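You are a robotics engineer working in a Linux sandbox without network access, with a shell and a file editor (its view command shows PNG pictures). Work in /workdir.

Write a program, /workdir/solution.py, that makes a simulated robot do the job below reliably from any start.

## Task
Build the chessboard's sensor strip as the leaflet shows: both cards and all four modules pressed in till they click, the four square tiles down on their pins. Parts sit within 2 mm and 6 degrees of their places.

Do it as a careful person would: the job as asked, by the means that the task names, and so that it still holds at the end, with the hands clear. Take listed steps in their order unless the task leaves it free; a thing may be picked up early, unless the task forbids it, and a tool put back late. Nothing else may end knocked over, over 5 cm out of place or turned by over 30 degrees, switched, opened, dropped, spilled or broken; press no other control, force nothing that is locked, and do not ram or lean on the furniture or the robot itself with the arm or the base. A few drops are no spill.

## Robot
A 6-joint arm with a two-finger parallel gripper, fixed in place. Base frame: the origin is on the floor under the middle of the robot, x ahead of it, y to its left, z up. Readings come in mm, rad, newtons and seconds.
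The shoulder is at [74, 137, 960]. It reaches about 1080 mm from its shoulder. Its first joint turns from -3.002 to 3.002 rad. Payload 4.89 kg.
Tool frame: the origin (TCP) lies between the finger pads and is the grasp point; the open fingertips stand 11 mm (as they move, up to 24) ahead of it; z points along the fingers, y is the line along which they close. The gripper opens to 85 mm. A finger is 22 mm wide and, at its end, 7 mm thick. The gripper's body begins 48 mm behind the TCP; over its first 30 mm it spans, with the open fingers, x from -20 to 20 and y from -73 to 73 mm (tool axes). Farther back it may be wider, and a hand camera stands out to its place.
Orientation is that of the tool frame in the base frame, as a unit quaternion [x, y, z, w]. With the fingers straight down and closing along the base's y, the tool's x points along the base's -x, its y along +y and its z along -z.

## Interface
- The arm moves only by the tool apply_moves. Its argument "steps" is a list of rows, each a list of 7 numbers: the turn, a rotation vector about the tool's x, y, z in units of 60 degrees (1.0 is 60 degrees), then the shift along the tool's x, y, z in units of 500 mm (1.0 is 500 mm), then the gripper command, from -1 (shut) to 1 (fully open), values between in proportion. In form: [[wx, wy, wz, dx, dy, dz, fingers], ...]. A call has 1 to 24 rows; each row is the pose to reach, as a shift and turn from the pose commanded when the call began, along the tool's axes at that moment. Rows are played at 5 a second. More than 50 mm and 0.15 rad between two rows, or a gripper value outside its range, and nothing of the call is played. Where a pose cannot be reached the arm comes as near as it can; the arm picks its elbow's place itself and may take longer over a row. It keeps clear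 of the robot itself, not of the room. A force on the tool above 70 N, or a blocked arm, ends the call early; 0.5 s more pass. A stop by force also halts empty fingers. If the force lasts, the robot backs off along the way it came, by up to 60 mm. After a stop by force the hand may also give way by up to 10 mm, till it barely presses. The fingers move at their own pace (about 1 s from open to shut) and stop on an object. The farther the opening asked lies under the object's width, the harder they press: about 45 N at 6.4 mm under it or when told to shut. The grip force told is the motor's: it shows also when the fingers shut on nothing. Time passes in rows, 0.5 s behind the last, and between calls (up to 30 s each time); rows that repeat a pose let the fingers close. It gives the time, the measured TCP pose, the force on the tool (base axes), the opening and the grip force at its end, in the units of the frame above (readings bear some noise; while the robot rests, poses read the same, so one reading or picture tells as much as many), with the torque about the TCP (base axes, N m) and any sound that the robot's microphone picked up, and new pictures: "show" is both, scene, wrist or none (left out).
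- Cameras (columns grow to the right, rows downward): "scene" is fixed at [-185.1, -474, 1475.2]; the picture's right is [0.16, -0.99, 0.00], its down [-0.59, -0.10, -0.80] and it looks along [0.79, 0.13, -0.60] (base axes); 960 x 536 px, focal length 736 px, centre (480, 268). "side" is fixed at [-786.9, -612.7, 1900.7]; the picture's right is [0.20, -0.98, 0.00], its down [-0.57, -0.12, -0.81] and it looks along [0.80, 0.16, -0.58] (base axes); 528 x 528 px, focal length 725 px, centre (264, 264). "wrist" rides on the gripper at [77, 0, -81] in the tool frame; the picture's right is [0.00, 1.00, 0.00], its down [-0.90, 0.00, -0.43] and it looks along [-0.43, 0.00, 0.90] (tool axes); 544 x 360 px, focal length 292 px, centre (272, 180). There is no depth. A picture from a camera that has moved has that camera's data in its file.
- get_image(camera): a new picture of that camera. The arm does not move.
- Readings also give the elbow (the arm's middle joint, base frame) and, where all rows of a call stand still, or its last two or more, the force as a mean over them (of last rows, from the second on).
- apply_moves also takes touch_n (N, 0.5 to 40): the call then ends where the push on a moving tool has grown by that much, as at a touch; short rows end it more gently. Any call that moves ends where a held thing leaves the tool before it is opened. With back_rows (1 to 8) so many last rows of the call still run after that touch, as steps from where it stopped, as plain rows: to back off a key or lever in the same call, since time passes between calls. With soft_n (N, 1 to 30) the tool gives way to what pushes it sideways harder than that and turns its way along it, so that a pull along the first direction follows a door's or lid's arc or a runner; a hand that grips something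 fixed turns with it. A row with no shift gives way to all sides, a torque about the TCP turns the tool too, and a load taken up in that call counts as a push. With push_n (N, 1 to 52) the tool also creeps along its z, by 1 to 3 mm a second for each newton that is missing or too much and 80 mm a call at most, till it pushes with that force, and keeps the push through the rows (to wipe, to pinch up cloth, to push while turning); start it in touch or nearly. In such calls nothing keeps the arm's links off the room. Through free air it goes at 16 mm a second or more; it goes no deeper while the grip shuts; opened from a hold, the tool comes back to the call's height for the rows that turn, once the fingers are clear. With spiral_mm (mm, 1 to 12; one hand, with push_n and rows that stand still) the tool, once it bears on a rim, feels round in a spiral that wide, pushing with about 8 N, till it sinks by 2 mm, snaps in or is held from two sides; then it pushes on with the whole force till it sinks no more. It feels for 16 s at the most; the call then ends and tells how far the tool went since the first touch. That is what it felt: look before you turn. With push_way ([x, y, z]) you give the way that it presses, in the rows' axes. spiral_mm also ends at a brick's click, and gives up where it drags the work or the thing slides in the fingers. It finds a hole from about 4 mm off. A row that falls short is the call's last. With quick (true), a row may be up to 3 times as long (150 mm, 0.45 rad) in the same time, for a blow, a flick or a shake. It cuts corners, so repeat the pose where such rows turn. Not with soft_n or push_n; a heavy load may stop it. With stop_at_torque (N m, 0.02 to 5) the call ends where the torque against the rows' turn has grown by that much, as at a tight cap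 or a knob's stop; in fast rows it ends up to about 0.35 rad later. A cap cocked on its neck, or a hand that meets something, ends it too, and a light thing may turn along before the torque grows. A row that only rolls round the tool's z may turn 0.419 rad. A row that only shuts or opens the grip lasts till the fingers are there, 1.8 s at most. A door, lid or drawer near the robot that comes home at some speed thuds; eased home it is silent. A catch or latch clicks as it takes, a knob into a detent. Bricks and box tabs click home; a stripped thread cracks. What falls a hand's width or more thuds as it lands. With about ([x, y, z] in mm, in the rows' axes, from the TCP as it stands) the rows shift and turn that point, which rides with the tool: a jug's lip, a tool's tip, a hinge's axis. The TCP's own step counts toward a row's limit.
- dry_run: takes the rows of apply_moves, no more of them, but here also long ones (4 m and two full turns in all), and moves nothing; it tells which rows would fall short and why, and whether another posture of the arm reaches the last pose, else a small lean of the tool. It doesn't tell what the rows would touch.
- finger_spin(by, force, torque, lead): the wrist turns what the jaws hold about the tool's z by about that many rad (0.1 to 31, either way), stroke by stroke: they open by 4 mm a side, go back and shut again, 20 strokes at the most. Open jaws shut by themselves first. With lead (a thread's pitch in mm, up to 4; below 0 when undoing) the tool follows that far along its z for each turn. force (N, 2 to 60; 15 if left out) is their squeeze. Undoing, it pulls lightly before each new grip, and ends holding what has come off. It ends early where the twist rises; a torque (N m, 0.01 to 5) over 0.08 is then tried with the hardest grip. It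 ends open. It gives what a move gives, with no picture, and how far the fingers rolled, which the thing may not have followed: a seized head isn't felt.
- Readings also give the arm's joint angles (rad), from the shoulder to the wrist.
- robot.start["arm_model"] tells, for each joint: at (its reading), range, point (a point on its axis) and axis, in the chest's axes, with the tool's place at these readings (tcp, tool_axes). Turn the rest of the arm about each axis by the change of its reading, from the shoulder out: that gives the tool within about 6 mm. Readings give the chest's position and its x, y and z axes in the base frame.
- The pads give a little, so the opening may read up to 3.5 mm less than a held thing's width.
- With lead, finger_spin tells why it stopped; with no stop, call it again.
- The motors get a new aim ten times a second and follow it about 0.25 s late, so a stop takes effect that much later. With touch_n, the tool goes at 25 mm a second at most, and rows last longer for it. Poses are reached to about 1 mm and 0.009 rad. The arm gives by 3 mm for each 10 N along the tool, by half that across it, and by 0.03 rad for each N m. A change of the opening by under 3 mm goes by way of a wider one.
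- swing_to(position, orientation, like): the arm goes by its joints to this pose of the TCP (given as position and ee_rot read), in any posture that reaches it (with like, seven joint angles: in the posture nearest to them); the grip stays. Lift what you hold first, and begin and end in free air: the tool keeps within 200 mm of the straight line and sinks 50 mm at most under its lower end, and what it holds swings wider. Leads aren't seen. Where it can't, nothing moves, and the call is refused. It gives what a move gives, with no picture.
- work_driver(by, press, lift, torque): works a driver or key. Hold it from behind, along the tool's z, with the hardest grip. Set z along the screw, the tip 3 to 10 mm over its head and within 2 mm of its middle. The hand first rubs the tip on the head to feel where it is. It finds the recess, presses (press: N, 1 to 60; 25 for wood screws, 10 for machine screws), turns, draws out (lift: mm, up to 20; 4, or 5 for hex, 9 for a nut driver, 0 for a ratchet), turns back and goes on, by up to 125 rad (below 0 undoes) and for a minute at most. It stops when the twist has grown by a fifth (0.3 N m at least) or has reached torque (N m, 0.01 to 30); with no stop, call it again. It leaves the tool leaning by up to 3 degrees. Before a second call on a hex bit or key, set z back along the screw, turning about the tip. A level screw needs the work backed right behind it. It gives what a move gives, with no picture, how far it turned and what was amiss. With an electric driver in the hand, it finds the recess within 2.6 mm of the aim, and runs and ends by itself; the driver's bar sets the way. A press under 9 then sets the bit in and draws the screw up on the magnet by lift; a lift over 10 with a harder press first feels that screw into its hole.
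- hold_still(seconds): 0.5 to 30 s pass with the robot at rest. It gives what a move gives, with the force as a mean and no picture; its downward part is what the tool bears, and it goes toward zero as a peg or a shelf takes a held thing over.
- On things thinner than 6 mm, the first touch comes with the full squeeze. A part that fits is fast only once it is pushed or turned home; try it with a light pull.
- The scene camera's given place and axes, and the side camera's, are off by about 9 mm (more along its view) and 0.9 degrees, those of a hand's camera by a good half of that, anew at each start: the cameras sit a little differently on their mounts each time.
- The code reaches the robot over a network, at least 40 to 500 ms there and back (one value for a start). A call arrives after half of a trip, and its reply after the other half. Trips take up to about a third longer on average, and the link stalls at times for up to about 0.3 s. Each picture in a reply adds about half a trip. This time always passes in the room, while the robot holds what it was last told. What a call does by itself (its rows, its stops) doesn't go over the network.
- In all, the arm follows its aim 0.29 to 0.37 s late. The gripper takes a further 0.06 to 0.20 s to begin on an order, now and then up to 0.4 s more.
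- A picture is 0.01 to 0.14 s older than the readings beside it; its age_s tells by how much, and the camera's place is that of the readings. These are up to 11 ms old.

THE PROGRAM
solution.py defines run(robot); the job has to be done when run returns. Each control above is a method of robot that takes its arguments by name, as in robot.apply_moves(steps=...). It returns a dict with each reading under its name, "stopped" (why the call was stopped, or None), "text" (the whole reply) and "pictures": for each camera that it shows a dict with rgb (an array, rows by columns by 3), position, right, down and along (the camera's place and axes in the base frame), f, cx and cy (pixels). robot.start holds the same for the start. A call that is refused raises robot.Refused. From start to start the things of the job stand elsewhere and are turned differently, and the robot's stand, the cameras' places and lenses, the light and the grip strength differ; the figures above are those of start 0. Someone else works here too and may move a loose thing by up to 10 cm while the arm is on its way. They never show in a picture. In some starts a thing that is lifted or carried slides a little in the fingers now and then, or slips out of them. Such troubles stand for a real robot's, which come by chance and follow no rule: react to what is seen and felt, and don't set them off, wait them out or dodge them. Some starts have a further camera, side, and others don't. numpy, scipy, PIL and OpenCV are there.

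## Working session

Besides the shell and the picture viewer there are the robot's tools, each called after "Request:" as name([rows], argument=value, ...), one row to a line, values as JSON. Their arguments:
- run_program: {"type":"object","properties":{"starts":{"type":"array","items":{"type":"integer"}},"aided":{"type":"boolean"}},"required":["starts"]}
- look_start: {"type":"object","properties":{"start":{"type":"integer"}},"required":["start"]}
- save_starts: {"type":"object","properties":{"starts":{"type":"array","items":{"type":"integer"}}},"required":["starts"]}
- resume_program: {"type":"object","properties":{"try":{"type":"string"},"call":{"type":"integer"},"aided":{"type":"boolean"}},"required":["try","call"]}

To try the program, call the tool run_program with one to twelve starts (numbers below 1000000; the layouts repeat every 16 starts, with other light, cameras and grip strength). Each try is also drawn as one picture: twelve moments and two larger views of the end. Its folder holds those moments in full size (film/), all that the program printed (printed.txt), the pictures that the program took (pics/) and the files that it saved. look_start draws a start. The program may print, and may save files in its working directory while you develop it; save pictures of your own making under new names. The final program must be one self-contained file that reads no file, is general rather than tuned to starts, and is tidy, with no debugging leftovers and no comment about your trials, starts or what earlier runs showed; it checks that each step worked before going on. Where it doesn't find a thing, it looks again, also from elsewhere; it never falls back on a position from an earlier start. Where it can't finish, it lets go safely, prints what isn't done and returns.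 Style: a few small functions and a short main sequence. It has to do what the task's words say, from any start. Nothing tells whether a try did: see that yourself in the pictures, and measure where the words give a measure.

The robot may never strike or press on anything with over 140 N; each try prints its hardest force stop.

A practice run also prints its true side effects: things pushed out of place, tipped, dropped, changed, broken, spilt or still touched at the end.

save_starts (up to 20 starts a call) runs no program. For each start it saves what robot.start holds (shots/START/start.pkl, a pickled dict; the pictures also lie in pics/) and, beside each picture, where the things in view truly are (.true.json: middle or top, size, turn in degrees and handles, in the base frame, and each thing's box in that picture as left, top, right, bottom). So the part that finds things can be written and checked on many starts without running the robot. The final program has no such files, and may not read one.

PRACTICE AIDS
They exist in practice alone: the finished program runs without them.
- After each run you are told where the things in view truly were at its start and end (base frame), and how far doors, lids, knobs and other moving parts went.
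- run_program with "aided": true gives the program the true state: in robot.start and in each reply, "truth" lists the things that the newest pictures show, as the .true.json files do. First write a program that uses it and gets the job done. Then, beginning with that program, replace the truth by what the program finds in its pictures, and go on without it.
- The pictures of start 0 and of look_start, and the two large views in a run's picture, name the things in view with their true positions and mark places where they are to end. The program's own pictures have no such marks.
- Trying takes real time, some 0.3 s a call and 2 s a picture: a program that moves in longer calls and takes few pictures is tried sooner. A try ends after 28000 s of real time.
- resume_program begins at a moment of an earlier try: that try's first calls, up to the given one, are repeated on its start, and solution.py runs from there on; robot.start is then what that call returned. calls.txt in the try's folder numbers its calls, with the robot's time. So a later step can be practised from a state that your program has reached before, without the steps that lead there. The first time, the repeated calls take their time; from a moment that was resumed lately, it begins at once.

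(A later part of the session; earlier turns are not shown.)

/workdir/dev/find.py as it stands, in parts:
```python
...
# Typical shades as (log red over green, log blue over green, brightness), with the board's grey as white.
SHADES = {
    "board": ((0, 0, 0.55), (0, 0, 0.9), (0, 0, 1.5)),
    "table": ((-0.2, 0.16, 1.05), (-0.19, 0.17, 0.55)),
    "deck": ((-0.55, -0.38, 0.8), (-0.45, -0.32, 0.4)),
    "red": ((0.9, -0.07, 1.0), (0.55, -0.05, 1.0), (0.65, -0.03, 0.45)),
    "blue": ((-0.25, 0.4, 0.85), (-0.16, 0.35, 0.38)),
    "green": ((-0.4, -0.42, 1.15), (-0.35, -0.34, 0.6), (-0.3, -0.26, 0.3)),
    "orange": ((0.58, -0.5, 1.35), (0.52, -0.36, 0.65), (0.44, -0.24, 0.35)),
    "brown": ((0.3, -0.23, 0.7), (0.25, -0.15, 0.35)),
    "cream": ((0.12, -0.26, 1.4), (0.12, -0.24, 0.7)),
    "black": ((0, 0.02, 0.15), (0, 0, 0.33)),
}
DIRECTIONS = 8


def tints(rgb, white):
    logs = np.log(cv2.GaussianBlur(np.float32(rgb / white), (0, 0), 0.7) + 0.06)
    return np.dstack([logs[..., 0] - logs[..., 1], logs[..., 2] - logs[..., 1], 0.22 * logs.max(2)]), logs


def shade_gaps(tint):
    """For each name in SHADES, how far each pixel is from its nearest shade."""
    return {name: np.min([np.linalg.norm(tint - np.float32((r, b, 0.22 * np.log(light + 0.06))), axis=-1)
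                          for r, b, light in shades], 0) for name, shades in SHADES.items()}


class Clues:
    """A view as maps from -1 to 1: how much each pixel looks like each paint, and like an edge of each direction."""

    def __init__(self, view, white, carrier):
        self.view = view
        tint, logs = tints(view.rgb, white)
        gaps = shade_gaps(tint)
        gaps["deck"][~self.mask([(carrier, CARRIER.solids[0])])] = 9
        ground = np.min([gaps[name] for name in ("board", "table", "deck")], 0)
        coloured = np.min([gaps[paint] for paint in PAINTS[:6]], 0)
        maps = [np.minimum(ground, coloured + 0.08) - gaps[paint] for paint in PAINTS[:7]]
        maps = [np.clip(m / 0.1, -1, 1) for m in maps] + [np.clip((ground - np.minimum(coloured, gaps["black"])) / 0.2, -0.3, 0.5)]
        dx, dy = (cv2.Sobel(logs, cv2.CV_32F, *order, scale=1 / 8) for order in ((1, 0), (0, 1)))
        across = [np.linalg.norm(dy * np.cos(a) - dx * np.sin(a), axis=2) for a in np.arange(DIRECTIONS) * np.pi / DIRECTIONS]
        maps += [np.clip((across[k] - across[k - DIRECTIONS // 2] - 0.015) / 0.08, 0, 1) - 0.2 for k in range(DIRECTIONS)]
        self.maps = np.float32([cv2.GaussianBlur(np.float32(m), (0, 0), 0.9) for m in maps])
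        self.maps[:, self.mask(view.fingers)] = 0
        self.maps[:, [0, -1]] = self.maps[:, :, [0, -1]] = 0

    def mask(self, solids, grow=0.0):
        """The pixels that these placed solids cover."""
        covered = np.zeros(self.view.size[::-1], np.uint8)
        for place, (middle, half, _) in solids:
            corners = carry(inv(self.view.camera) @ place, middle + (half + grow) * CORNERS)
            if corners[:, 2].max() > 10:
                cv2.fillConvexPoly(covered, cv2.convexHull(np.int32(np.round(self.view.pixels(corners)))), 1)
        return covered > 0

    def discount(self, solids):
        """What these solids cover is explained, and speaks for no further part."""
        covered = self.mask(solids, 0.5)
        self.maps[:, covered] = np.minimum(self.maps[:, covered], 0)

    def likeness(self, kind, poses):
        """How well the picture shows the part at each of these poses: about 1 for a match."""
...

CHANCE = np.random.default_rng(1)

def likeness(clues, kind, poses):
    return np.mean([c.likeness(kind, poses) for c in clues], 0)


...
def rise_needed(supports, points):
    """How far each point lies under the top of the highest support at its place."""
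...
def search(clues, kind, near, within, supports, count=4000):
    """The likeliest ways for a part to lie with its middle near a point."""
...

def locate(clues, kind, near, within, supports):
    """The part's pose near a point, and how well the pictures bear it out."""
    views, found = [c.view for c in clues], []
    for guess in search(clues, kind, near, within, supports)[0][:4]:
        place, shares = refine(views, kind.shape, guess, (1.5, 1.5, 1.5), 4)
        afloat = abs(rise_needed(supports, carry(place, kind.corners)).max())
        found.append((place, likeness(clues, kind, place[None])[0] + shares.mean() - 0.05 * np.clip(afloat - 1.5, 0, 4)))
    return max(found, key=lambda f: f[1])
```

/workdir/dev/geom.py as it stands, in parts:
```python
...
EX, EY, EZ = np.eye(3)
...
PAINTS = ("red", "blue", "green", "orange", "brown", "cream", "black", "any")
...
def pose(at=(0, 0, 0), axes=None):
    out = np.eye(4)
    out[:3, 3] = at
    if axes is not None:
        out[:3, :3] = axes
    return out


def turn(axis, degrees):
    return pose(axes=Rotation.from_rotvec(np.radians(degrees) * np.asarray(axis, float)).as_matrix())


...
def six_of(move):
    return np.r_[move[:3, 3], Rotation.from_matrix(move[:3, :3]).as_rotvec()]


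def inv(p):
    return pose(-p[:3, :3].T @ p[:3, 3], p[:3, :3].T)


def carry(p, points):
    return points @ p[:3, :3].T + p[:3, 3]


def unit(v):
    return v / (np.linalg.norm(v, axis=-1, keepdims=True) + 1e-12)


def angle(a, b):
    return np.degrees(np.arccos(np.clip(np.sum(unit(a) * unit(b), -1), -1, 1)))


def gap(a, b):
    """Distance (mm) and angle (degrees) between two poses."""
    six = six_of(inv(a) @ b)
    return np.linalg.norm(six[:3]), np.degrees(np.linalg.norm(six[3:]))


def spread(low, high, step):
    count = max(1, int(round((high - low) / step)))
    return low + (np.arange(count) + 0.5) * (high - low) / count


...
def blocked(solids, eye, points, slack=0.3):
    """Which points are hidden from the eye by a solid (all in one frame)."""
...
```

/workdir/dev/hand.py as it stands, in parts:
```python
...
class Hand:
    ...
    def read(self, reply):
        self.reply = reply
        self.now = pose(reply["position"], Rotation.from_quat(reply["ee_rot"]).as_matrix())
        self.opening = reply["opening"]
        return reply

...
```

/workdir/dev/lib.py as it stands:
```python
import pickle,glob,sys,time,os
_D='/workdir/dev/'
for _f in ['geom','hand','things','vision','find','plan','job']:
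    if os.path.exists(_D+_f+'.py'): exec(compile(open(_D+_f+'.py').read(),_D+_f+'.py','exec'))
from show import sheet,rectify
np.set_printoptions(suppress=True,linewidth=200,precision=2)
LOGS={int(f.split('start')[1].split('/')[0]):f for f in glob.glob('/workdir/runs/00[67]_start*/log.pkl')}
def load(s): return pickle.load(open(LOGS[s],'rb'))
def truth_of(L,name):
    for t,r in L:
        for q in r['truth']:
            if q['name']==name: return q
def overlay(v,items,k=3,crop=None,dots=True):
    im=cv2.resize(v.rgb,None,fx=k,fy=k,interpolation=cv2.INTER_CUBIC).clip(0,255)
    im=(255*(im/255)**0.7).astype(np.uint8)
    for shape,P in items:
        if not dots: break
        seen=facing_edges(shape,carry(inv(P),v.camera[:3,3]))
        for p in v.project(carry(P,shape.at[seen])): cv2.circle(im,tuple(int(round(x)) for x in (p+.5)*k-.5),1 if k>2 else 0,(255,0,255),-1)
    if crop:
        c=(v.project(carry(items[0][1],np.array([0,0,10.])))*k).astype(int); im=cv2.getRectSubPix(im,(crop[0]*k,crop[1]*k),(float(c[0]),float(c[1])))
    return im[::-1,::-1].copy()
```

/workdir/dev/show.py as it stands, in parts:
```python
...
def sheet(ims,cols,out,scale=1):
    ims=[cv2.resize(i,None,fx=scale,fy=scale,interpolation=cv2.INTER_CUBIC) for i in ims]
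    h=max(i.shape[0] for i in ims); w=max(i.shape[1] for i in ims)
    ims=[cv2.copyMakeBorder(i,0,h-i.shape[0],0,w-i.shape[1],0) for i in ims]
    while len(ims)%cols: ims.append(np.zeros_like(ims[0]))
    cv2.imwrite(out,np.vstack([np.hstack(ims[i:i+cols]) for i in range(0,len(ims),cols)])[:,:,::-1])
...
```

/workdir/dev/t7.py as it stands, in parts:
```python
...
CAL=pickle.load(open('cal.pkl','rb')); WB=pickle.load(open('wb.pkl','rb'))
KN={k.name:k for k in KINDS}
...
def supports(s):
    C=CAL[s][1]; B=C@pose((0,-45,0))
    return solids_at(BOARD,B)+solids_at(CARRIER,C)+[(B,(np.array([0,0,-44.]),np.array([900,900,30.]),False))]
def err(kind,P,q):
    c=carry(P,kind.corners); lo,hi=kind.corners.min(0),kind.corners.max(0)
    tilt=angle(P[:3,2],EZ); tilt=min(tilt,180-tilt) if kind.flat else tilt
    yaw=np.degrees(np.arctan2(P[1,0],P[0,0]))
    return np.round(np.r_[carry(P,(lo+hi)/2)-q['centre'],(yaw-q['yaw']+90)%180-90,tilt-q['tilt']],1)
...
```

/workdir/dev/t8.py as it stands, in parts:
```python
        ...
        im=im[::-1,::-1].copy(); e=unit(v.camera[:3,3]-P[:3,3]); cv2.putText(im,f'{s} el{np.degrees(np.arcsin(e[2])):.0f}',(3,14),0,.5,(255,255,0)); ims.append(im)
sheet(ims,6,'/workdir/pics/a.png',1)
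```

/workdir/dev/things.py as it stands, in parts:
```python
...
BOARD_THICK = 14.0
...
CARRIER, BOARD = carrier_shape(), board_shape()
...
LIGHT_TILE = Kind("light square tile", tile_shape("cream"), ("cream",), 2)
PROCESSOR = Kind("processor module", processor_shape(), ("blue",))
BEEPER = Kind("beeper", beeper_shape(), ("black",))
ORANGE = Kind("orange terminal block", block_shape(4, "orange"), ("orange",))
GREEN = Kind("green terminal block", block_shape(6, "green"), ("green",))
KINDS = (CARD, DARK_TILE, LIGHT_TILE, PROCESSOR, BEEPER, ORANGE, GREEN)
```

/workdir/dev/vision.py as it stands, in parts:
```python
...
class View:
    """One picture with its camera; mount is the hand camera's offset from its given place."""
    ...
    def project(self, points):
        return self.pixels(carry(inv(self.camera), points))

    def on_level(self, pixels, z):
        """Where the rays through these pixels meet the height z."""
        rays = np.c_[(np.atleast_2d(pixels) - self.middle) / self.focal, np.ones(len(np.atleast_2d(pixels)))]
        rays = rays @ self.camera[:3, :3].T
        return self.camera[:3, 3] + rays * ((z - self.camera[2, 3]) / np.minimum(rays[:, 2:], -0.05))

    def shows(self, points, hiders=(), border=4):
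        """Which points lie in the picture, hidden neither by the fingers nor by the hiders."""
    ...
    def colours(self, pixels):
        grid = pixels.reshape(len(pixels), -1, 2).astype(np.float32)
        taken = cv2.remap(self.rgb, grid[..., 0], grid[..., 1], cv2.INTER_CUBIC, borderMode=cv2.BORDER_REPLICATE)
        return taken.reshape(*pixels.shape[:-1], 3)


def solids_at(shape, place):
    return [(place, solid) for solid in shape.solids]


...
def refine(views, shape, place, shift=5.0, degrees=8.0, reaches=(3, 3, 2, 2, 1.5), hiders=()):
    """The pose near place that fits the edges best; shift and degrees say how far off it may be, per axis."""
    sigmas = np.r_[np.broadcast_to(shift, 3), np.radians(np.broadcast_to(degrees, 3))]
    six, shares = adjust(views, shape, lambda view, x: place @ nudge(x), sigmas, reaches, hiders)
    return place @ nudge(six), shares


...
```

```bash
cd /workdir/dev; python - <<'EOF'
s=open('find.py').read()
s=s.replace('''        self.maps[:, self.mask(view.fingers)] = 0
''','''        self.names = np.array(list(gaps) + [""])[np.where(self.mask(view.fingers), -1, np.argmin(list(gaps.values()), 0))]
        self.bright = logs.min(2) > -0.1
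        self.maps[:, self.names == ""] = 0
''')
a=s.index('def locate(')
s=s[:a]+'''def locate(clues, kind, near, within, supports):
    """The part as it lies near a point, with a score that tells how well the pictures bear it out."""
    found = []
    for guess in search(clues, kind, near, within, supports)[0][:4]:
        place, share = settle([c.view for c in clues], kind, guess)
        afloat = abs(rise_needed(supports, carry(place, kind.corners)).max())
        found.append(Part(kind, place, likeness(clues, kind, place[None])[0] + share - 0.05 * np.clip(afloat - 1.5, 0, 4)))
    return max(found, key=lambda part: part.score)


def settle(views, kind, guess):
    """Fit a part's edges; one that stands nearly level is taken as level."""
    spin = 0.01 if kind.round and guess[2, 2] > 0.95 else 4
    place, shares = refine(views, kind.shape, guess, 1.5, (4, 4, spin))
    if kind.flat and place[2, 2] < 0:
        place = place @ pose(2 * kind.middle) @ turn(EY, 180)
    if angle(place[:3, 2], EZ) < (1.5 if kind.flat else 3):
        level = pose(place[:3, 3]) @ turn(EZ, bearing(place[:3, 0]))
        place, shares = refine(views, kind.shape, level, 1.5, (0.01, 0.01, spin), (2, 1.5))
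    return place, shares.mean()


def blade_turn(views, place):
    """The turn of a standing beeper's blade, from the dark patch under its disc in low views, and the evidence."""
    floor = np.array([(x, y, 0.3) for x in spread(-14, 14, 0.4) for y in spread(-14, 14, 0.4)])
    blade, disc = (3.2 * EZ, np.array([6.4, 1.8, 3.5]), False), (BEEPER.middle, BEEPER.half + 0.5, True)
    turns, evidence = np.arange(0, 180, 2), np.zeros(90)
    for view in views:
        eye = carry(inv(place), view.camera[:3, 3])
        points = floor[~blocked([disc], eye, floor) & view.shows(carry(place, floor))]
        hidden = np.array([blocked([blade], carry(turn(EZ, -t), eye), carry(turn(EZ, -t), points), 0) for t in turns])
        under = hidden.any(0)
        if under.sum() > 50:
            hidden, blue = hidden[:, under], view.colours(view.project(carry(place, points[under])))[:, 2]
            blue = np.minimum(blue, np.percentile(blue, 75))
            evidence -= unit(hidden - hidden.mean(1, keepdims=True)) @ unit(blue - blue.mean()) * np.sqrt(under.sum() / 1000)
    return turns[evidence.argmax()], evidence.max()


# ---------------------------------------------------------------- finding the carrier, the board and what stands round them

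def rectangle(points):
    """The least rectangle round points: its level pose, x along the longer side, and its two lengths."""
    middle, sides, degrees = cv2.minAreaRect(np.float32(points[:, :2]))
    return pose((*middle, points[:, 2].mean())) @ turn(EZ, degrees + 90 * (sides[1] > sides[0])), sorted(sides)[::-1]


def patches(mask, closing=1, opening=1):
    """The connected patches of a mask, the largest first."""
    for step, size in ((cv2.MORPH_CLOSE, closing), (cv2.MORPH_OPEN, opening)):
        mask = cv2.morphologyEx(np.uint8(mask), step, np.ones((size, size), np.uint8))
    labels, count = ndimage.label(mask)
    return [labels == k + 1 for k in np.argsort(-np.bincount(labels.ravel(), minlength=count + 1)[1:])[:4]]


def spot_carrier(view):
    """The carrier's rough pose, either way round, from its green deck; the deck's known length gives the range."""
    logs = np.log(cv2.GaussianBlur(view.rgb, (0, 0), 1) + 8)
    eye = view.camera[:3, 3]
    for patch in patches(logs[..., 1] - logs[..., ::2].max(2) > 0.16, 5, 5):
        deck, (length, width) = rectangle(view.on_level(np.argwhere(patch)[:, ::-1], eye[2] - 300))
        if patch.sum() > 2000 and 2.7 < length / width < 4.4:
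            return pose(eye + (deck[:3, 3] - eye) * 352 / length - 15.5 * EZ, deck[:3, :3])
    return None


def top_view(clues, cells, test):
    """Which of these points most of the pictures that show them show as passing the test."""
    votes = np.zeros(cells.shape[:-1])
    for c in clues:
        at = np.float32(c.view.project(cells))
        votes += cv2.remap(np.float32(np.where(c.names == "", 0, 2 * test(c) - 1)), at[..., 0], at[..., 1], cv2.INTER_NEAREST)
    return votes > 0


def find_surroundings(clues, carrier):
    """The board's pose, the table's outline, and obstacles for the leaflet and the dishes."""
    cells = carry(carrier, np.stack(np.meshgrid(np.arange(-620, 620, 3.0), np.arange(-350, 330, 3.0), 0.0), -1)[:, :, 0])
    board, _ = rectangle(cells[patches(top_view(clues, cells, lambda c: c.names == "board") & ~top_view(clues, cells, lambda c: c.bright & False), 1, 13)[0]])
    board = max((board, board @ turn(EZ, 180)), key=lambda b: b[:3, 0] @ carrier[:3, 0])
    board = refine([c.view for c in clues], BOARD, board, (10, 10, 0.01), (0.01, 0.01, 2), (10, 8, 5, 3, 2))[0]
    cells = cells - BOARD_THICK * EZ
    local = carry(inv(board), cells)
    beside = (np.abs(local[..., 0]) > 390) | (local[..., 1] > 170)
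    table = np.any(patches(top_view(clues, cells, lambda c: c.names == "table"), 1, 7), 0)
    tall = []
    for patch in patches(beside & top_view(clues, cells, lambda c: np.isin(c.names, ("orange", "red", "brown"))), 3, 9):
        if patch.sum() > 450 and local[patch][:, 0].mean() ** 2 > 400 ** 2:
            low, high = local[patch].min(0) - (12, 12, 0), local[patch].max(0) + (12, 12, 48)
            tall.append((board, ((low + high) / 2, (high - low) / 2, False)))
    paper = top_view(clues, cells, lambda c: c.bright & np.isin(c.names, ("board", "cream")))
    for patch in patches(paper & (local[..., 1] > 170) & (np.abs(local[..., 0]) < 400), 9, 3)[:1]:
        foot = local[patch.argmax(0), np.arange(patch.shape[1])][patch.any(0)]
        slope, offset = least_squares(lambda line: np.polyval(line, foot[:, 0]) - foot[:, 1], (0, np.median(foot[:, 1])), loss="cauchy").x
        leaflet = pose((foot[:, 0].mean(), slope * foot[:, 0].mean() + offset, -BOARD_THICK)) @ turn(EZ, np.degrees(np.arctan(slope)))
        tall.append((board @ leaflet @ turn(EX, -27), (np.array([0, 18, 150]), np.array([225, 20, 150]), False)))
    return board, cv2.convexHull(np.float32(cells[table][:, :2])), tall


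def find_parts(clues, wanted, table, supports):
    """The wanted parts that the pictures show on the table; each is looked for where its paint stands out most."""
    found = []
    for kind, paint in [(kind, paint) for paint in PAINTS for kind in KINDS if paint in kind.paints]:
        missing, tried = wanted.count(kind) - sum(part.kind is kind for part in found), []
        for near in standing_out(clues, kind, paint, supports[0][0][2, 3]) if missing else ():
            if cv2.pointPolygonTest(table, tuple(map(float, near[:2])), False) < 0:
                continue
            seeing = [c for c in clues if c.view.shows(near[None], border=20)[0]]
            if not seeing or any(np.linalg.norm(part.middle - near) < 12 for part in tried):
                continue
            tried.append(locate(seeing, kind, near, 0.7 * kind.radius + 5, supports))
            if tried[-1].score > SURE:
                found.append(tried[-1])
                for c in clues:
                    c.discount(found[-1].solids)
            if len(tried) > missing + 3 or sum(part.kind is kind for part in found) == wanted.count(kind):
                break
    return found


def standing_out(clues, kind, paint, height):
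    """Yields points where the paint stands out from its surroundings, the clearest first."""
    passed = []
    for _ in range(25):
        peaks = []
        for c in clues:
            scale = c.view.focal / (c.view.camera[2, 3] - height)
            small, big = (int(size * scale) | 1 for size in (1.3 * kind.half[:2].min(), 4 * kind.radius))
            odds = np.maximum(c.maps[PAINTS.index(paint)], 0)
            heat = cv2.blur(odds, (small, small)) - cv2.blur(odds, (big, big))
            heat[c.mask([(pose(point), (0, np.full(3, 15), False)) for point in passed])] = 0
            row, column = np.unravel_index(heat.argmax(), heat.shape)
            peaks.append((heat.max(), c.view.on_level((column, row), height + 7)[0]))
        strength, point = max(peaks, key=lambda peak: peak[0])
        if strength < 0.1:
            return
        passed.append(point)
        yield point
'''
s=s.replace('''CHANCE = np.random''','''class Part:
    """A part at a place."""

    def __init__(self, kind, place, score=0.0):
        self.kind, self.place, self.score = kind, place, score
        self.middle, self.solids = carry(place, kind.middle), solids_at(kind.shape, place)


SURE = 1.05
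CHANCE = np.random''')
s=s.replace(''' & ~top_view(clues, cells, lambda c: c.bright & False)''','')
open('find.py','w').write(s)
g=open('geom.py').read()
g=g.replace('''def gap(a, b):''','''def bearing(v):
    return np.degrees(np.arctan2(v[1], v[0]))


def gap(a, b):''')
open('geom.py','w').write(g)
EOF
cat > t10.py <<'EOF'
from t7 import *
WANT=[k for k in KINDS for _ in range(k.count)]
_loc=locate
def locate(*a):
    p=_loc(*a)
    if p.score<=SURE: print('    rej',p.kind.name[:8],np.round(carry(inv(C),p.middle)),round(p.score,2))
    return p
ims=[]
for s in map(int,sys.argv[1:]):
    L=load(s); H,C=CAL[s]; t0=time.time()
    cl=[Clues(View(r,mount=H),WB[s],C) for t,r in L if t=='survey']
    T=[q for t,r in L if t=='survey' for q in r['truth']]
    B,table,tall=find_surroundings(cl,C); t1=time.time()
    print(s,'board',six_of(inv(C)@B)*[1,1,1,57,57,57],[ (np.round(carry(inv(B)@p,m)),h) for p,(m,h,_) in tall],carry(inv(B),np.c_[table[:,0],0*table[:,0,0]]).min(0)[:2])
    lf=[q for q in T if 'leaflet' in q['name']]
    if lf: print('   leaflet err',np.round(carry(tall[-1][0],np.array([0,2,148.]))-lf[0]['centre']),round(bearing(tall[-1][0][:3,0])-lf[0]['yaw'],1))
    for c in cl: c.discount(tall)
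    ps=find_parts(cl,WANT,table,supports(s))
    for p in ps:
        q=min([q for q in T if q['name']==p.kind.name],key=lambda q:np.linalg.norm(p.middle-q['centre'])); e=err(p.kind,p.place,q)
        print('  ',p.kind.name[:8],q['tilt'],round(p.score,2),e if np.abs(e[:3]).max()>2 or np.abs(e[3+p.kind.round:]).max()>4 else '',end=';')
    print('\n  n',len(ps),round(t1-t0),round(time.time()-t1))
EOF
export OMP_NUM_THREADS=1 OPENBLAS_NUM_THREADS=1; (python t10.py 5 7 16 17 18 > /tmp/o1 2>&1 &  python t10.py 19 20 26 29 > /tmp/o2 2>&1; wait); cat /tmp/o1 /tmp/o2
```

```text
5 board [ -0.06 -44.73   0.     0.    -0.    -0.05] [(array([526., 142.,  10.]), array([105.03,  90.05,  24.01])), (array([-85., 331., 111.]), array([225,  20, 150]))] [-557.13 -203.73]
   leaflet err [-22.   6.  -2.] 0.3
   sensor c 0 2.0 ;   processo 0 1.92 ;   green te 0 1.53 [  1.1  -1.5   1.2   3.9 106.3];   orange t 0 1.49 [-3.1 -3.8 -0.6  0.6 89.9];   dark squ 27 1.99 ;   dark squ 0 2.29 ;   light sq 14 2.28 ;   light sq 0 2.28 ;   sensor c 90 1.73 ;   beeper 0 1.49 ;
  n 10 4 18
7 board [ -0.14 -44.37   0.    -0.01  -0.01  -0.02] [(array([528., 151.,  10.]), array([103.51,  99.02,  24.02])), (array([103., 315., 111.]), array([225,  20, 150]))] [-556.94 -203.83]
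   leaflet err [-7. 24. -2.] 0.2
   sensor c 0 2.11 ;   processo 0 1.7 ;   green te 0 1.64 ;   orange t 0 1.7 ;   dark squ 0 2.24 ;   dark squ 0 2.15 ;   light sq 0 2.27 ;   light sq 12 2.28 ;   sensor c 180 1.79 ;   beeper 0 1.41 ;
  n 10 4 17
16 board [  0.18 -44.78   0.     0.    -0.    -0.04] [(array([526., 139.,  10.]), array([105.03,  90.04,  24.  ])), (array([-90., 331., 111.]), array([225,  20, 150]))] [-557.33 -203.6 ]
   leaflet err [-23.   8.  -2.] -0.5
   sensor c 14 2.26 ;   sensor c 0 2.19 ;   green te 0 1.53 ;   orange t 0 1.73 ;   dark squ 29 1.59 ;   dark squ 0 2.2 ;   light sq 20 2.36 ;   light sq 0 2.43 ;   beeper 0 1.39 ;
  n 9 3 16
17 board [ -0.5  -44.47   0.    -0.    -0.02  -0.06] [(array([528., 147.,  10.]), array([103.54,  94.57,  24.03])), (array([ 32., 338., 111.]), array([225,  20, 150]))] [-556.73 -204.09]
   leaflet err [-14.  16.  -2.] -0.4
   sensor c 35 1.82 ;   sensor c 2 1.91 ;   processo 0 1.4 ;   green te 0 1.47 ;   orange t 0 1.38 ;   dark squ 0 2.2 ;   dark squ 0 2.12 ;   light sq 15 2.0 ;   light sq 0 2.09 ;   beeper 0 1.5 [-0.1 -0.2  1.3  4.3  4.1];
  n 10 3 17
18 board [ -0.03 -44.97  -0.     0.    -0.02   0.07] [(array([526., 164.,  10.]), array([105.08, 112.49,  24.03])), (array([ 69., 322., 111.]), array([225,  20, 150]))] [-557.21 -205.67]
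   leaflet err [-7. 24. -2.] -0.1
   sensor c 34 2.14 [-0.5  0.7 -1.   0.4 -4.7];   sensor c 24 2.32 ;   processo 0 1.66 ;   green te 90 1.69 ;   orange t 0 1.64 ;   dark squ 0 2.15 ;   dark squ 0 2.1 ;   light sq 0 2.36 ;   light sq 0 2.43 ;   beeper 0 1.49 ;
  n 10 5 16
19 board [  0.23 -44.77  -0.     0.01  -0.    -0.01] [(array([526., 155.,  10.]), array([105.  , 100.51,  24.01])), (array([472., 340.,  10.]), array([51.  , 45.01, 24.01])), (array([-15., 338., 111.]), array([225,  20, 150]))] [-557.25 -203.3 ]
   leaflet err [-15.  13.  -2.] -0.6
   sensor c 0 2.28 ;   sensor c 0 2.28 ;   processo 32 2.02 ;   green te 0 1.38 [-1.6 -1.2  4.3  1.4 14.7];   orange t 90 1.85 ;   dark squ 0 2.17 ;   dark squ 0 2.29 ;   light sq 0 2.48 ;   light sq 19 2.11 ;   beeper 0 1.15 [371.9 499.8   3.6 -38.5  92.9];
  n 10 4 16
20 board [ -0.39 -44.56  -0.    -0.01   0.01  -0.08] [(array([526., 160.,  10.]), array([105.05, 108.08,  24.03])), (array([-116.,  326.,  111.]), array([225,  20, 150]))] [-556.87 -204.16]
   leaflet err [-20.   9.  -1.] -0.3
   sensor c 0 2.03 ;   sensor c 0 2.27 ;   processo 0 1.71 [ 2.  -2.3  0.1  1.9 13.5];   green te 0 1.33 ;   orange t 90 1.83 ;   dark squ 21 2.25 ;   dark squ 18 2.24 ;   light sq 0 2.36 ;   light sq 21 2.24 ;   beeper 0 1.38 ;
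  n 10 4 15
26 board [  0.02 -44.64  -0.    -0.     0.07  -0.07] [(array([526., 163.,  11.]), array([105.04, 108.07,  24.12])), (array([472., 340.,  11.]), array([51.01, 45.04, 24.05])), (array([-87., 333., 111.]), array([225,  20, 150]))] [-557.29 -203.99]
   leaflet err [-25.   6.  -2.] -0.6
   sensor c 14 2.19 ;   sensor c 32 1.75 [-0.4  0.5  2.5  0.1  0.3];   processo 0 1.63 ;   green te 0 1.43 [-0.2  0.2  0.9 -0.9  4.5];   orange t 0 1.07 [ 2.4 -1.4 -1.3  1.1 69. ];   dark squ 20 2.31 ;   dark squ 20 2.18 ;   light sq 0 2.28 ;   light sq 26 1.69 ;
  n 9 3 17
29 board [  0.18 -44.92   0.    -0.     0.01   0.04] [(array([527., 148.,  10.]), array([103.55,  99.  ,  24.01])), (array([-35., 316., 111.]), array([225,  20, 150]))] [-557.32 -203.45]
   leaflet err [-13.  15.  -2.] -0.0
   sensor c 34 2.26 ;   processo 0 1.81 ;   green te 0 1.58 ;   orange t 0 1.68 ;   dark squ 0 1.9 ;   dark squ 0 2.3 ;   light sq 0 2.39 ;   light sq 24 2.41 ;   sensor c 90 1.25 [ 8.   3.9 29.9  2.  -2.9];   beeper 0 2.09 [ -0.6  -0.3   0.7 -64.9   6.6];
  n 10 3 15
```

```bash
cd /workdir/dev; cat > t11.py <<'EOF'
from t7 import *
ims=[]
for s,name in ((16,'processor module'),(26,'beeper'),(19,'beeper'),(29,'beeper'),(26,'orange terminal block'),(5,'orange terminal block')):
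    L=load(s); H,C=CAL[s]; n=0
    for t,r in L:
        if t!='survey': continue
        for q in r['truth']:
            if q['name']!=name: continue
            v=View(r,mount=H); p=v.project(np.array(q['centre']))
            if not (0<p[0]<544 and 0<p[1]<360): continue
            print(s,name,np.round(carry(inv(C),np.array(q['centre']))),p,q['tilt'])
            c=Clues(v,WB[s],C); k=KN[name]
            m=np.dstack([(c.maps[PAINTS.index(k.paints[0])]+1)*127]*3); e=np.dstack([(c.maps[8:].max(0)+.2)*255]*3)
            ims+= [cv2.getRectSubPix(np.float32(x),(100,70),tuple(map(float,p))).clip(0,255).astype(np.uint8) for x in (v.rgb/WB[s]*140,m,e)]
sheet(ims,6,'/workdir/pics/a.png',2.8)
EOF
python t11.py
```

```text
16 processor module [   1. -197.    9.] [543.8  134.24] 0
16 processor module [   1. -197.    9.] [268.44 134.04] 0
26 beeper [  40. -218.   -5.] [493.47 120.41] 0
26 beeper [  40. -218.   -5.] [227.   121.96] 0
19 beeper [ 316. -102.    9.] [251.06  37.04] 0
19 beeper [ 316. -102.    9.] [254.79 223.83] 0
29 beeper [367. 103.   9.] [219.2  230.62] 0
26 orange terminal block [150. 106.   9.] [387.82 231.83] 0
26 orange terminal block [150. 106.   9.] [136.41 235.79] 0
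5 orange terminal block [ 398. -157.   -4.] [180.72   0.71] 0
5 orange terminal block [ 398. -157.   -4.] [191.1  171.69] 0
```

View /workdir/pics/a.png

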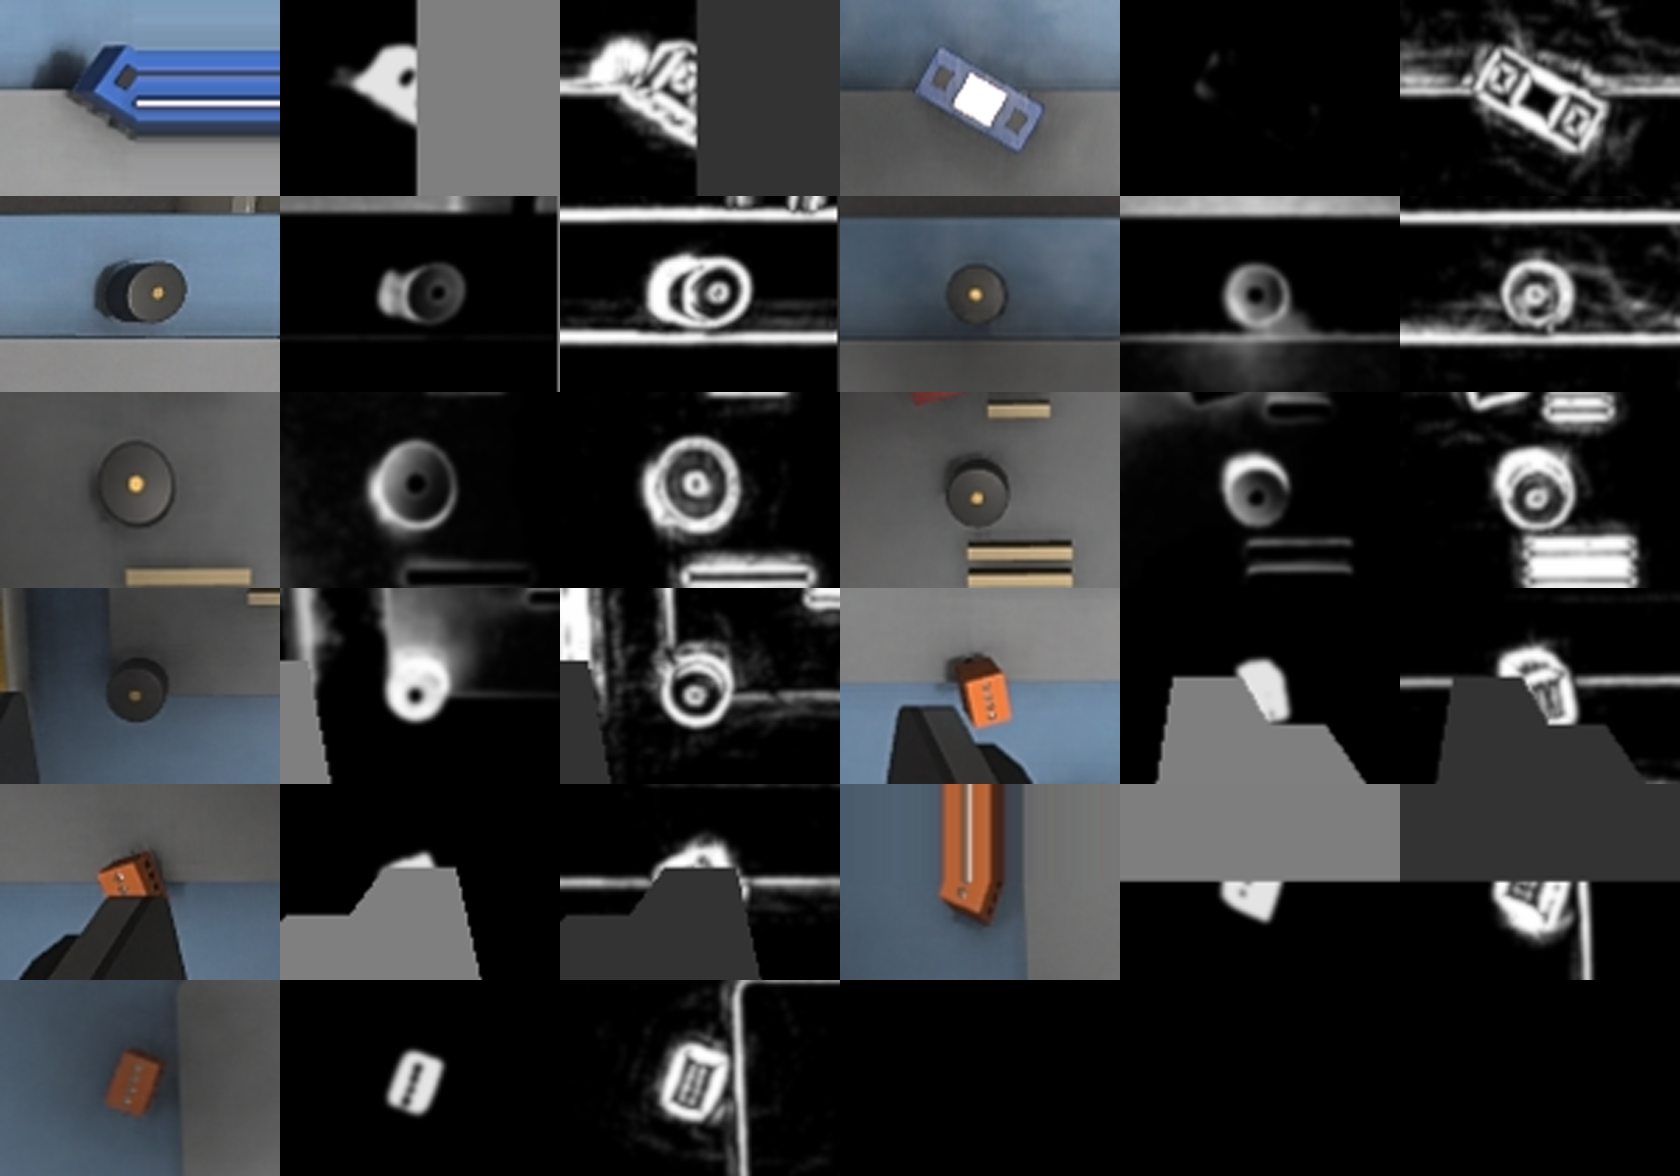

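```bash
cd /workdir/dev; python - <<'EOF'
s=open('find.py').read()
a=s.index('SHADES = {'); b=s.index('    def mask(self')
s=s[:a]+'''SHADES = {
    "board": ((0, 0, 0.95), (0, 0, 1.6)),
    "table": ((-0.2, 0.16, 1.1), (-0.19, 0.17, 0.7)),
    "deck": ((-0.55, -0.38, 0.95), (-0.45, -0.32, 0.6)),
    "red": ((0.9, -0.07, 1.1), (0.55, -0.05, 1.2), (0.65, -0.03, 0.6)),
    "blue": ((-0.25, 0.42, 1.0), (-0.16, 0.35, 0.5), (-0.08, 0.29, 1.1)),
    "green": ((-0.4, -0.42, 1.3), (-0.35, -0.34, 0.8), (-0.3, -0.26, 0.4)),
    "orange": ((0.58, -0.5, 1.45), (0.52, -0.36, 0.85), (0.44, -0.24, 0.45)),
    "brown": ((0.3, -0.23, 0.8), (0.25, -0.15, 0.45)),
    "cream": ((0.12, -0.26, 1.5), (0.12, -0.24, 0.9)),
    "black": ((0, 0.02, 0.25), (0, 0, 0.42), (0, 0, 0.66)),
}
DIRECTIONS = 8


def shade_gaps(logs, fingers):
    """For each name in SHADES, how far each pixel is from its nearest shade; brightness counts against the surroundings."""
    light = logs.max(2)
    coarse = np.uint8(np.clip(60 * np.where(fingers, np.median(light), light)[::4, ::4] + 180, 0, 255))
    light = light - (cv2.resize(np.float32(cv2.medianBlur(coarse, 41)), light.shape[::-1]) - 180) / 60
    warm, cool = logs[..., 0] - logs[..., 1], logs[..., 2] - logs[..., 1]
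    return {name: np.sqrt(np.min([(warm - r) ** 2 + (cool - b) ** 2 + (0.25 * (light - np.float32(np.log(level)))) ** 2
                                  for r, b, level in shades], 0)) for name, shades in SHADES.items()}


class Clues:
    """A view as maps from -1 to 1: how much each pixel looks like each paint, and like an edge of each direction."""

    def __init__(self, view, white, carrier):
        self.view = view
        logs = np.log(cv2.GaussianBlur(np.float32(view.rgb / white), (0, 0), 0.7) + 0.06)
        self.fingers, self.bright = self.mask(view.fingers), logs.min(2) > -0.1
        gaps = shade_gaps(logs, self.fingers)
        gaps["deck"][~self.mask([(carrier, CARRIER.solids[0])])] = 9
        self.shades = np.argmin(list(gaps.values()), 0)
        ground = np.min([gaps[name] for name in ("board", "table", "deck")], 0)
        coloured = np.min([gaps[paint] for paint in PAINTS[:6]], 0)
        maps = [np.clip((np.minimum(ground, coloured + 0.08) - gaps[paint]) / 0.1, -1, 1) for paint in PAINTS[:7]]
        maps += [np.clip((ground - np.minimum(coloured, gaps["black"])) / 0.2, -0.3, 0.5)]
        dx, dy = (cv2.Sobel(logs, cv2.CV_32F, *order, scale=1 / 8) for order in ((1, 0), (0, 1)))
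        angles = np.float32(np.arange(DIRECTIONS) * np.pi / DIRECTIONS)
        across = [np.linalg.norm(dy * np.cos(a) - dx * np.sin(a), axis=2) for a in angles]
        maps += [np.clip((across[k] - across[k - DIRECTIONS // 2] - 0.015) / 0.08, 0, 1) - 0.2 for k in range(DIRECTIONS)]
        self.maps = np.float32([cv2.GaussianBlur(m, (0, 0), 0.9) for m in maps])
        self.maps[:, self.fingers] = self.maps[:, [0, -1]] = self.maps[:, :, [0, -1]] = 0

    def shaded(self, *names):
        return np.isin(self.shades, [list(SHADES).index(name) for name in names])

'''+s[b:]
s=s.replace('np.where(c.names == "", 0,','np.where(c.fingers, 0,').replace('lambda c: c.names == "board"','lambda c: c.shaded("board", "black")').replace('lambda c: c.names == "table"','lambda c: c.shaded("table")')
s=s.replace('np.isin(c.names, ("orange", "red", "brown"))','c.shaded("orange", "red", "brown")').replace('np.isin(c.names, ("board", "cream"))','c.shaded("board", "cream")')
a=s.index('def find_parts('); b=s.index('def standing_out(')
s=s[:a]+'''def best_showing(clues, point, count=3):
    """The pictures that show a point and what lies round it, those that have it nearest their middle first."""
    around = point + 14 * CORNERS * (1, 1, 0)
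    ranked = sorted(clues, key=lambda c: np.linalg.norm(c.view.project(point) - c.view.middle) + 1e3 * np.mean(~c.view.shows(around)))
    return ranked[:1] + [c for c in ranked[1:count] if c.view.shows(around).all()]


def find_parts(clues, wanted, table, supports):
    """The wanted parts that the pictures show on the table; each is looked for where its paint stands out most."""
    found = []
    for kind, paint in [(kind, paint) for paint in PAINTS for kind in KINDS if paint in kind.paints]:
        for _ in range(wanted.count(kind) - sum(part.kind is kind for part in found)):
            tried = []
            for near in standing_out(clues, kind, paint, supports[0][0][2, 3]):
                if cv2.pointPolygonTest(table, tuple(map(float, near[:2])), False) >= 0:
                    tried.append(locate(best_showing(clues, near), kind, near, 0.7 * kind.radius + 5, supports))
                    if tried[-1].score > SURE or len(tried) == 6:
                        break
            for part in sorted((part for part in tried if part.score > LIKELY), key=lambda part: -part.score)[:1]:
                found.append(part)
                for c in clues:
                    c.discount(part.solids)
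    return found


'''+s[b:]
s=s.replace('SURE = 1.05','LIKELY, SURE = 1.05, 1.5')
open('find.py','w').write(s)
h=open('hand.py').read()
open('hand.py','w').write(h)
t=open('t10.py').read()
t=t.replace("def locate(*a):","def locate2(*a):").replace("ims=[]","import lib; lib.locate=locate2").replace("p.score<=SURE","p.score<=SURE").replace("    print(s,'board'","    print(s,'board',six_of(inv(C)@B)*[1,1,1,57,57,57]) or 0 and print(s,'board'")
open('t10.py','w').write(t)
EOF
export OMP_NUM_THREADS=1 OPENBLAS_NUM_THREADS=1; (python t10.py 5 7 16 17 18 > /tmp/o1 2>&1 &  python t10.py 19 20 26 29 > /tmp/o2 2>&1; wait); cat /tmp/o1 /tmp/o2
```

```text
5 board [ -0.06 -44.73   0.     0.    -0.    -0.05]
   leaflet err [-22.   6.  -2.] 0.3
    rej sensor c [417. 253.  25.] 1.11
    rej sensor c [432. 263.   4.] 0.78
    rej sensor c [431. 257.   7.] 0.77
    rej green te [-65. 147.  -4.] 1.47
    rej green te [-64. 146.  -3.] 1.48
    rej green te [11. 36. 34.] 0.23
    rej green te [146. -39.  30.] 1.21
    rej green te [149.  35.  29.] 0.64
    rej green te [-125.  -12.   25.] 0.66
    rej orange t [ 399. -155.   -4.] 1.32
    rej orange t [-250.  129.    2.] 0.4
    rej orange t [ 396. -160.   -2.] 1.34
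    rej beeper [371.  65.  13.] 0.77
    rej beeper [-371.   24.   12.] 0.39
    rej beeper [ 371. -158.   13.] 0.86
   sensor c 0 2.18 ;   processo 0 2.01 ;   green te 0 1.48 [ 1.4 -2.9  1.2 -1.3 85.1];   orange t 0 1.34 [ -0.   -0.3   2.4 -44.5  94.6];   dark squ 27 2.0 ;   dark squ 0 2.27 ;   light sq 14 2.29 ;   light sq 0 2.36 ;   sensor c 90 1.99 ;   beeper 0 1.69 ;
  n 10 3 33
7 board [ -0.14 -44.37   0.    -0.01  -0.01  -0.02]
   leaflet err [-7. 24. -2.] 0.2
    rej sensor c [453. 245.   9.] 0.83
   sensor c 0 2.11 ;   processo 0 1.86 ;   green te 0 1.64 ;   orange t 0 1.67 ;   dark squ 0 2.24 ;   dark squ 0 2.17 ;   light sq 0 2.28 ;   light sq 12 2.4 ;   sensor c 180 2.22 ;   beeper 0 1.94 ;
  n 10 2 14
16 board [  0.18 -44.78  -0.     0.    -0.    -0.04]
   leaflet err [-24.   7.  -2.] -0.5
    rej green te [  68. -129.   11.] 1.23
    rej green te [  68. -130.   13.] 1.26
    rej green te [-21.  36.  35.] 0.28
    rej green te [149.  37.  27.] 1.09
    rej green te [143. -39.  26.] 1.24
    rej green te [-26.  31.  57.] 0.25
   sensor c 14 2.3 ;   sensor c 0 2.19 ;   processo 0 1.56 [ 1.3 -1.1 -1.7  0.2  8.1];   green te 0 1.26 [ 2.2 -2.9  3.1  0.2 92.3];   orange t 0 1.75 ;   dark squ 29 1.75 ;   dark squ 0 2.28 ;   light sq 20 2.37 ;   light sq 0 2.44 ;   beeper 0 1.9 ;
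  n 10 2 21
17 board [ -0.5  -44.47   0.    -0.    -0.02  -0.06]
   leaflet err [-14.  16.  -2.] -0.4
    rej sensor c [429. 248.  13.] 0.66
    rej sensor c [430. 256.   8.] 0.66
    rej green te [-104. -125.   10.] 1.24
    rej green te [134. -37.  33.] 0.81
    rej green te [-114.  -20.   33.] 0.23
    rej green te [-4. 32. 54.] 0.3
    rej green te [-143.  -38.   22.] 0.65
    rej green te [145.  35.  33.] 0.82
    rej orange t [ 164. -100.   14.] 1.48
   sensor c 35 1.86 ;   sensor c 2 1.93 ;   processo 0 1.76 ;   green te 0 1.24 [ 3.1  0.  -0.3 -1.3 82.8];   orange t 0 1.48 ;   dark squ 0 2.21 ;   dark squ 0 2.14 ;   light sq 15 2.02 ;   light sq 0 2.1 ;   beeper 0 2.02 ;
  n 10 2 24
18 board [ -0.03 -44.97  -0.     0.    -0.02   0.07]
   leaflet err [-7. 24. -2.] -0.1
    rej orange t [ 349. -126.   14.] 1.37
    rej orange t [-224.   -4.   14.] -0.08
   sensor c 34 2.17 [-0.5  0.7 -1.   0.4 -4.7];   sensor c 24 2.33 ;   processo 0 1.84 ;   green te 90 1.7 ;   orange t 0 1.37 [-0.2  1.5  3.6 14.4 96.7];   dark squ 0 2.2 ;   dark squ 0 2.15 ;   light sq 0 2.36 ;   light sq 0 2.44 ;   beeper 0 1.98 ;
  n 10 2 16
19 board [  0.23 -44.77  -0.     0.01  -0.    -0.01]
   leaflet err [-15.  13.  -2.] -0.6
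   sensor c 0 2.29 ;   sensor c 0 2.25 ;   processo 32 2.06 ;   green te 0 1.5 ;   orange t 90 1.84 ;   dark squ 0 2.33 ;   dark squ 0 2.26 ;   light sq 0 2.49 ;   light sq 19 2.18 ;   beeper 0 1.52 [-1.3  0.7  2.4 32.6  6.2];
  n 10 2 14
20 board [ -0.39 -44.56  -0.    -0.01   0.01  -0.08]
   leaflet err [-20.   9.  -1.] -0.3
   sensor c 0 2.07 ;   sensor c 0 2.3 ;   processo 0 1.73 ;   green te 0 1.66 ;   orange t 90 1.82 ;   dark squ 21 2.28 ;   dark squ 18 2.23 ;   light sq 0 2.36 ;   light sq 21 2.27 ;   beeper 0 1.9 ;
  n 10 2 13
26 board [  0.02 -44.64  -0.    -0.     0.07  -0.07]
   leaflet err [-25.   6.  -2.] -0.6
    rej green te [-104. -193.   14.] 1.43
    rej green te [-103. -193.   15.] 1.38
    rej green te [-25.  34.  38.] 0.33
    rej green te [151. -37.  26.] 1.01
    rej green te [-143.  -40.   25.] 0.94
    rej green te [-35.  37.  27.] 0.27
    rej orange t [146. 109.   9.] 1.1
    rej orange t [-197.  112.    2.] 0.45
    rej orange t [-205.  130.    3.] 0.39
    rej orange t [-413.   62.   -3.] 0.5
    rej orange t [148. 107.  15.] 0.93
    rej beeper [299.  69.  18.] 0.92
   sensor c 14 2.21 ;   sensor c 32 1.77 ;   processo 0 1.81 ;   green te 0 1.43 [-0.1  0.2  0.9 -0.9  4.4];   orange t 0 1.1 [ 3.1 -1.9 -1.7  4.8 72.7];   dark squ 20 2.32 ;   dark squ 20 2.19 ;   light sq 0 2.29 ;   light sq 26 1.7 ;   beeper 0 1.76 ;
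  n 10 2 26
29 board [  0.18 -44.92   0.    -0.     0.01   0.04]
   leaflet err [-13.  15.  -2.] -0.0
    rej sensor c [427. 274.  -0.] 0.85
    rej sensor c [367.  72.  15.] 0.88
    rej sensor c [366.  70.  19.] 0.88
    rej sensor c [ 9. 48. 46.] 0.48
    rej sensor c [   1. -190.   42.] 0.46
    rej sensor c [425. 259.   8.] 0.75
    rej sensor c [ 344. -227.   27.] 1.16
   sensor c 34 2.28 ;   processo 0 1.87 ;   green te 0 1.59 ;   orange t 0 1.74 ;   dark squ 0 2.31 ;   dark squ 0 1.96 ;   light sq 0 2.4 ;   light sq 24 2.42 ;   sensor c 90 1.16 [ 4.1  1.7 31.4  8.9 -2.7];   beeper 0 2.21 [ -0.1   0.1   0.6 -63.4   4.1];
  n 10 2 18
```

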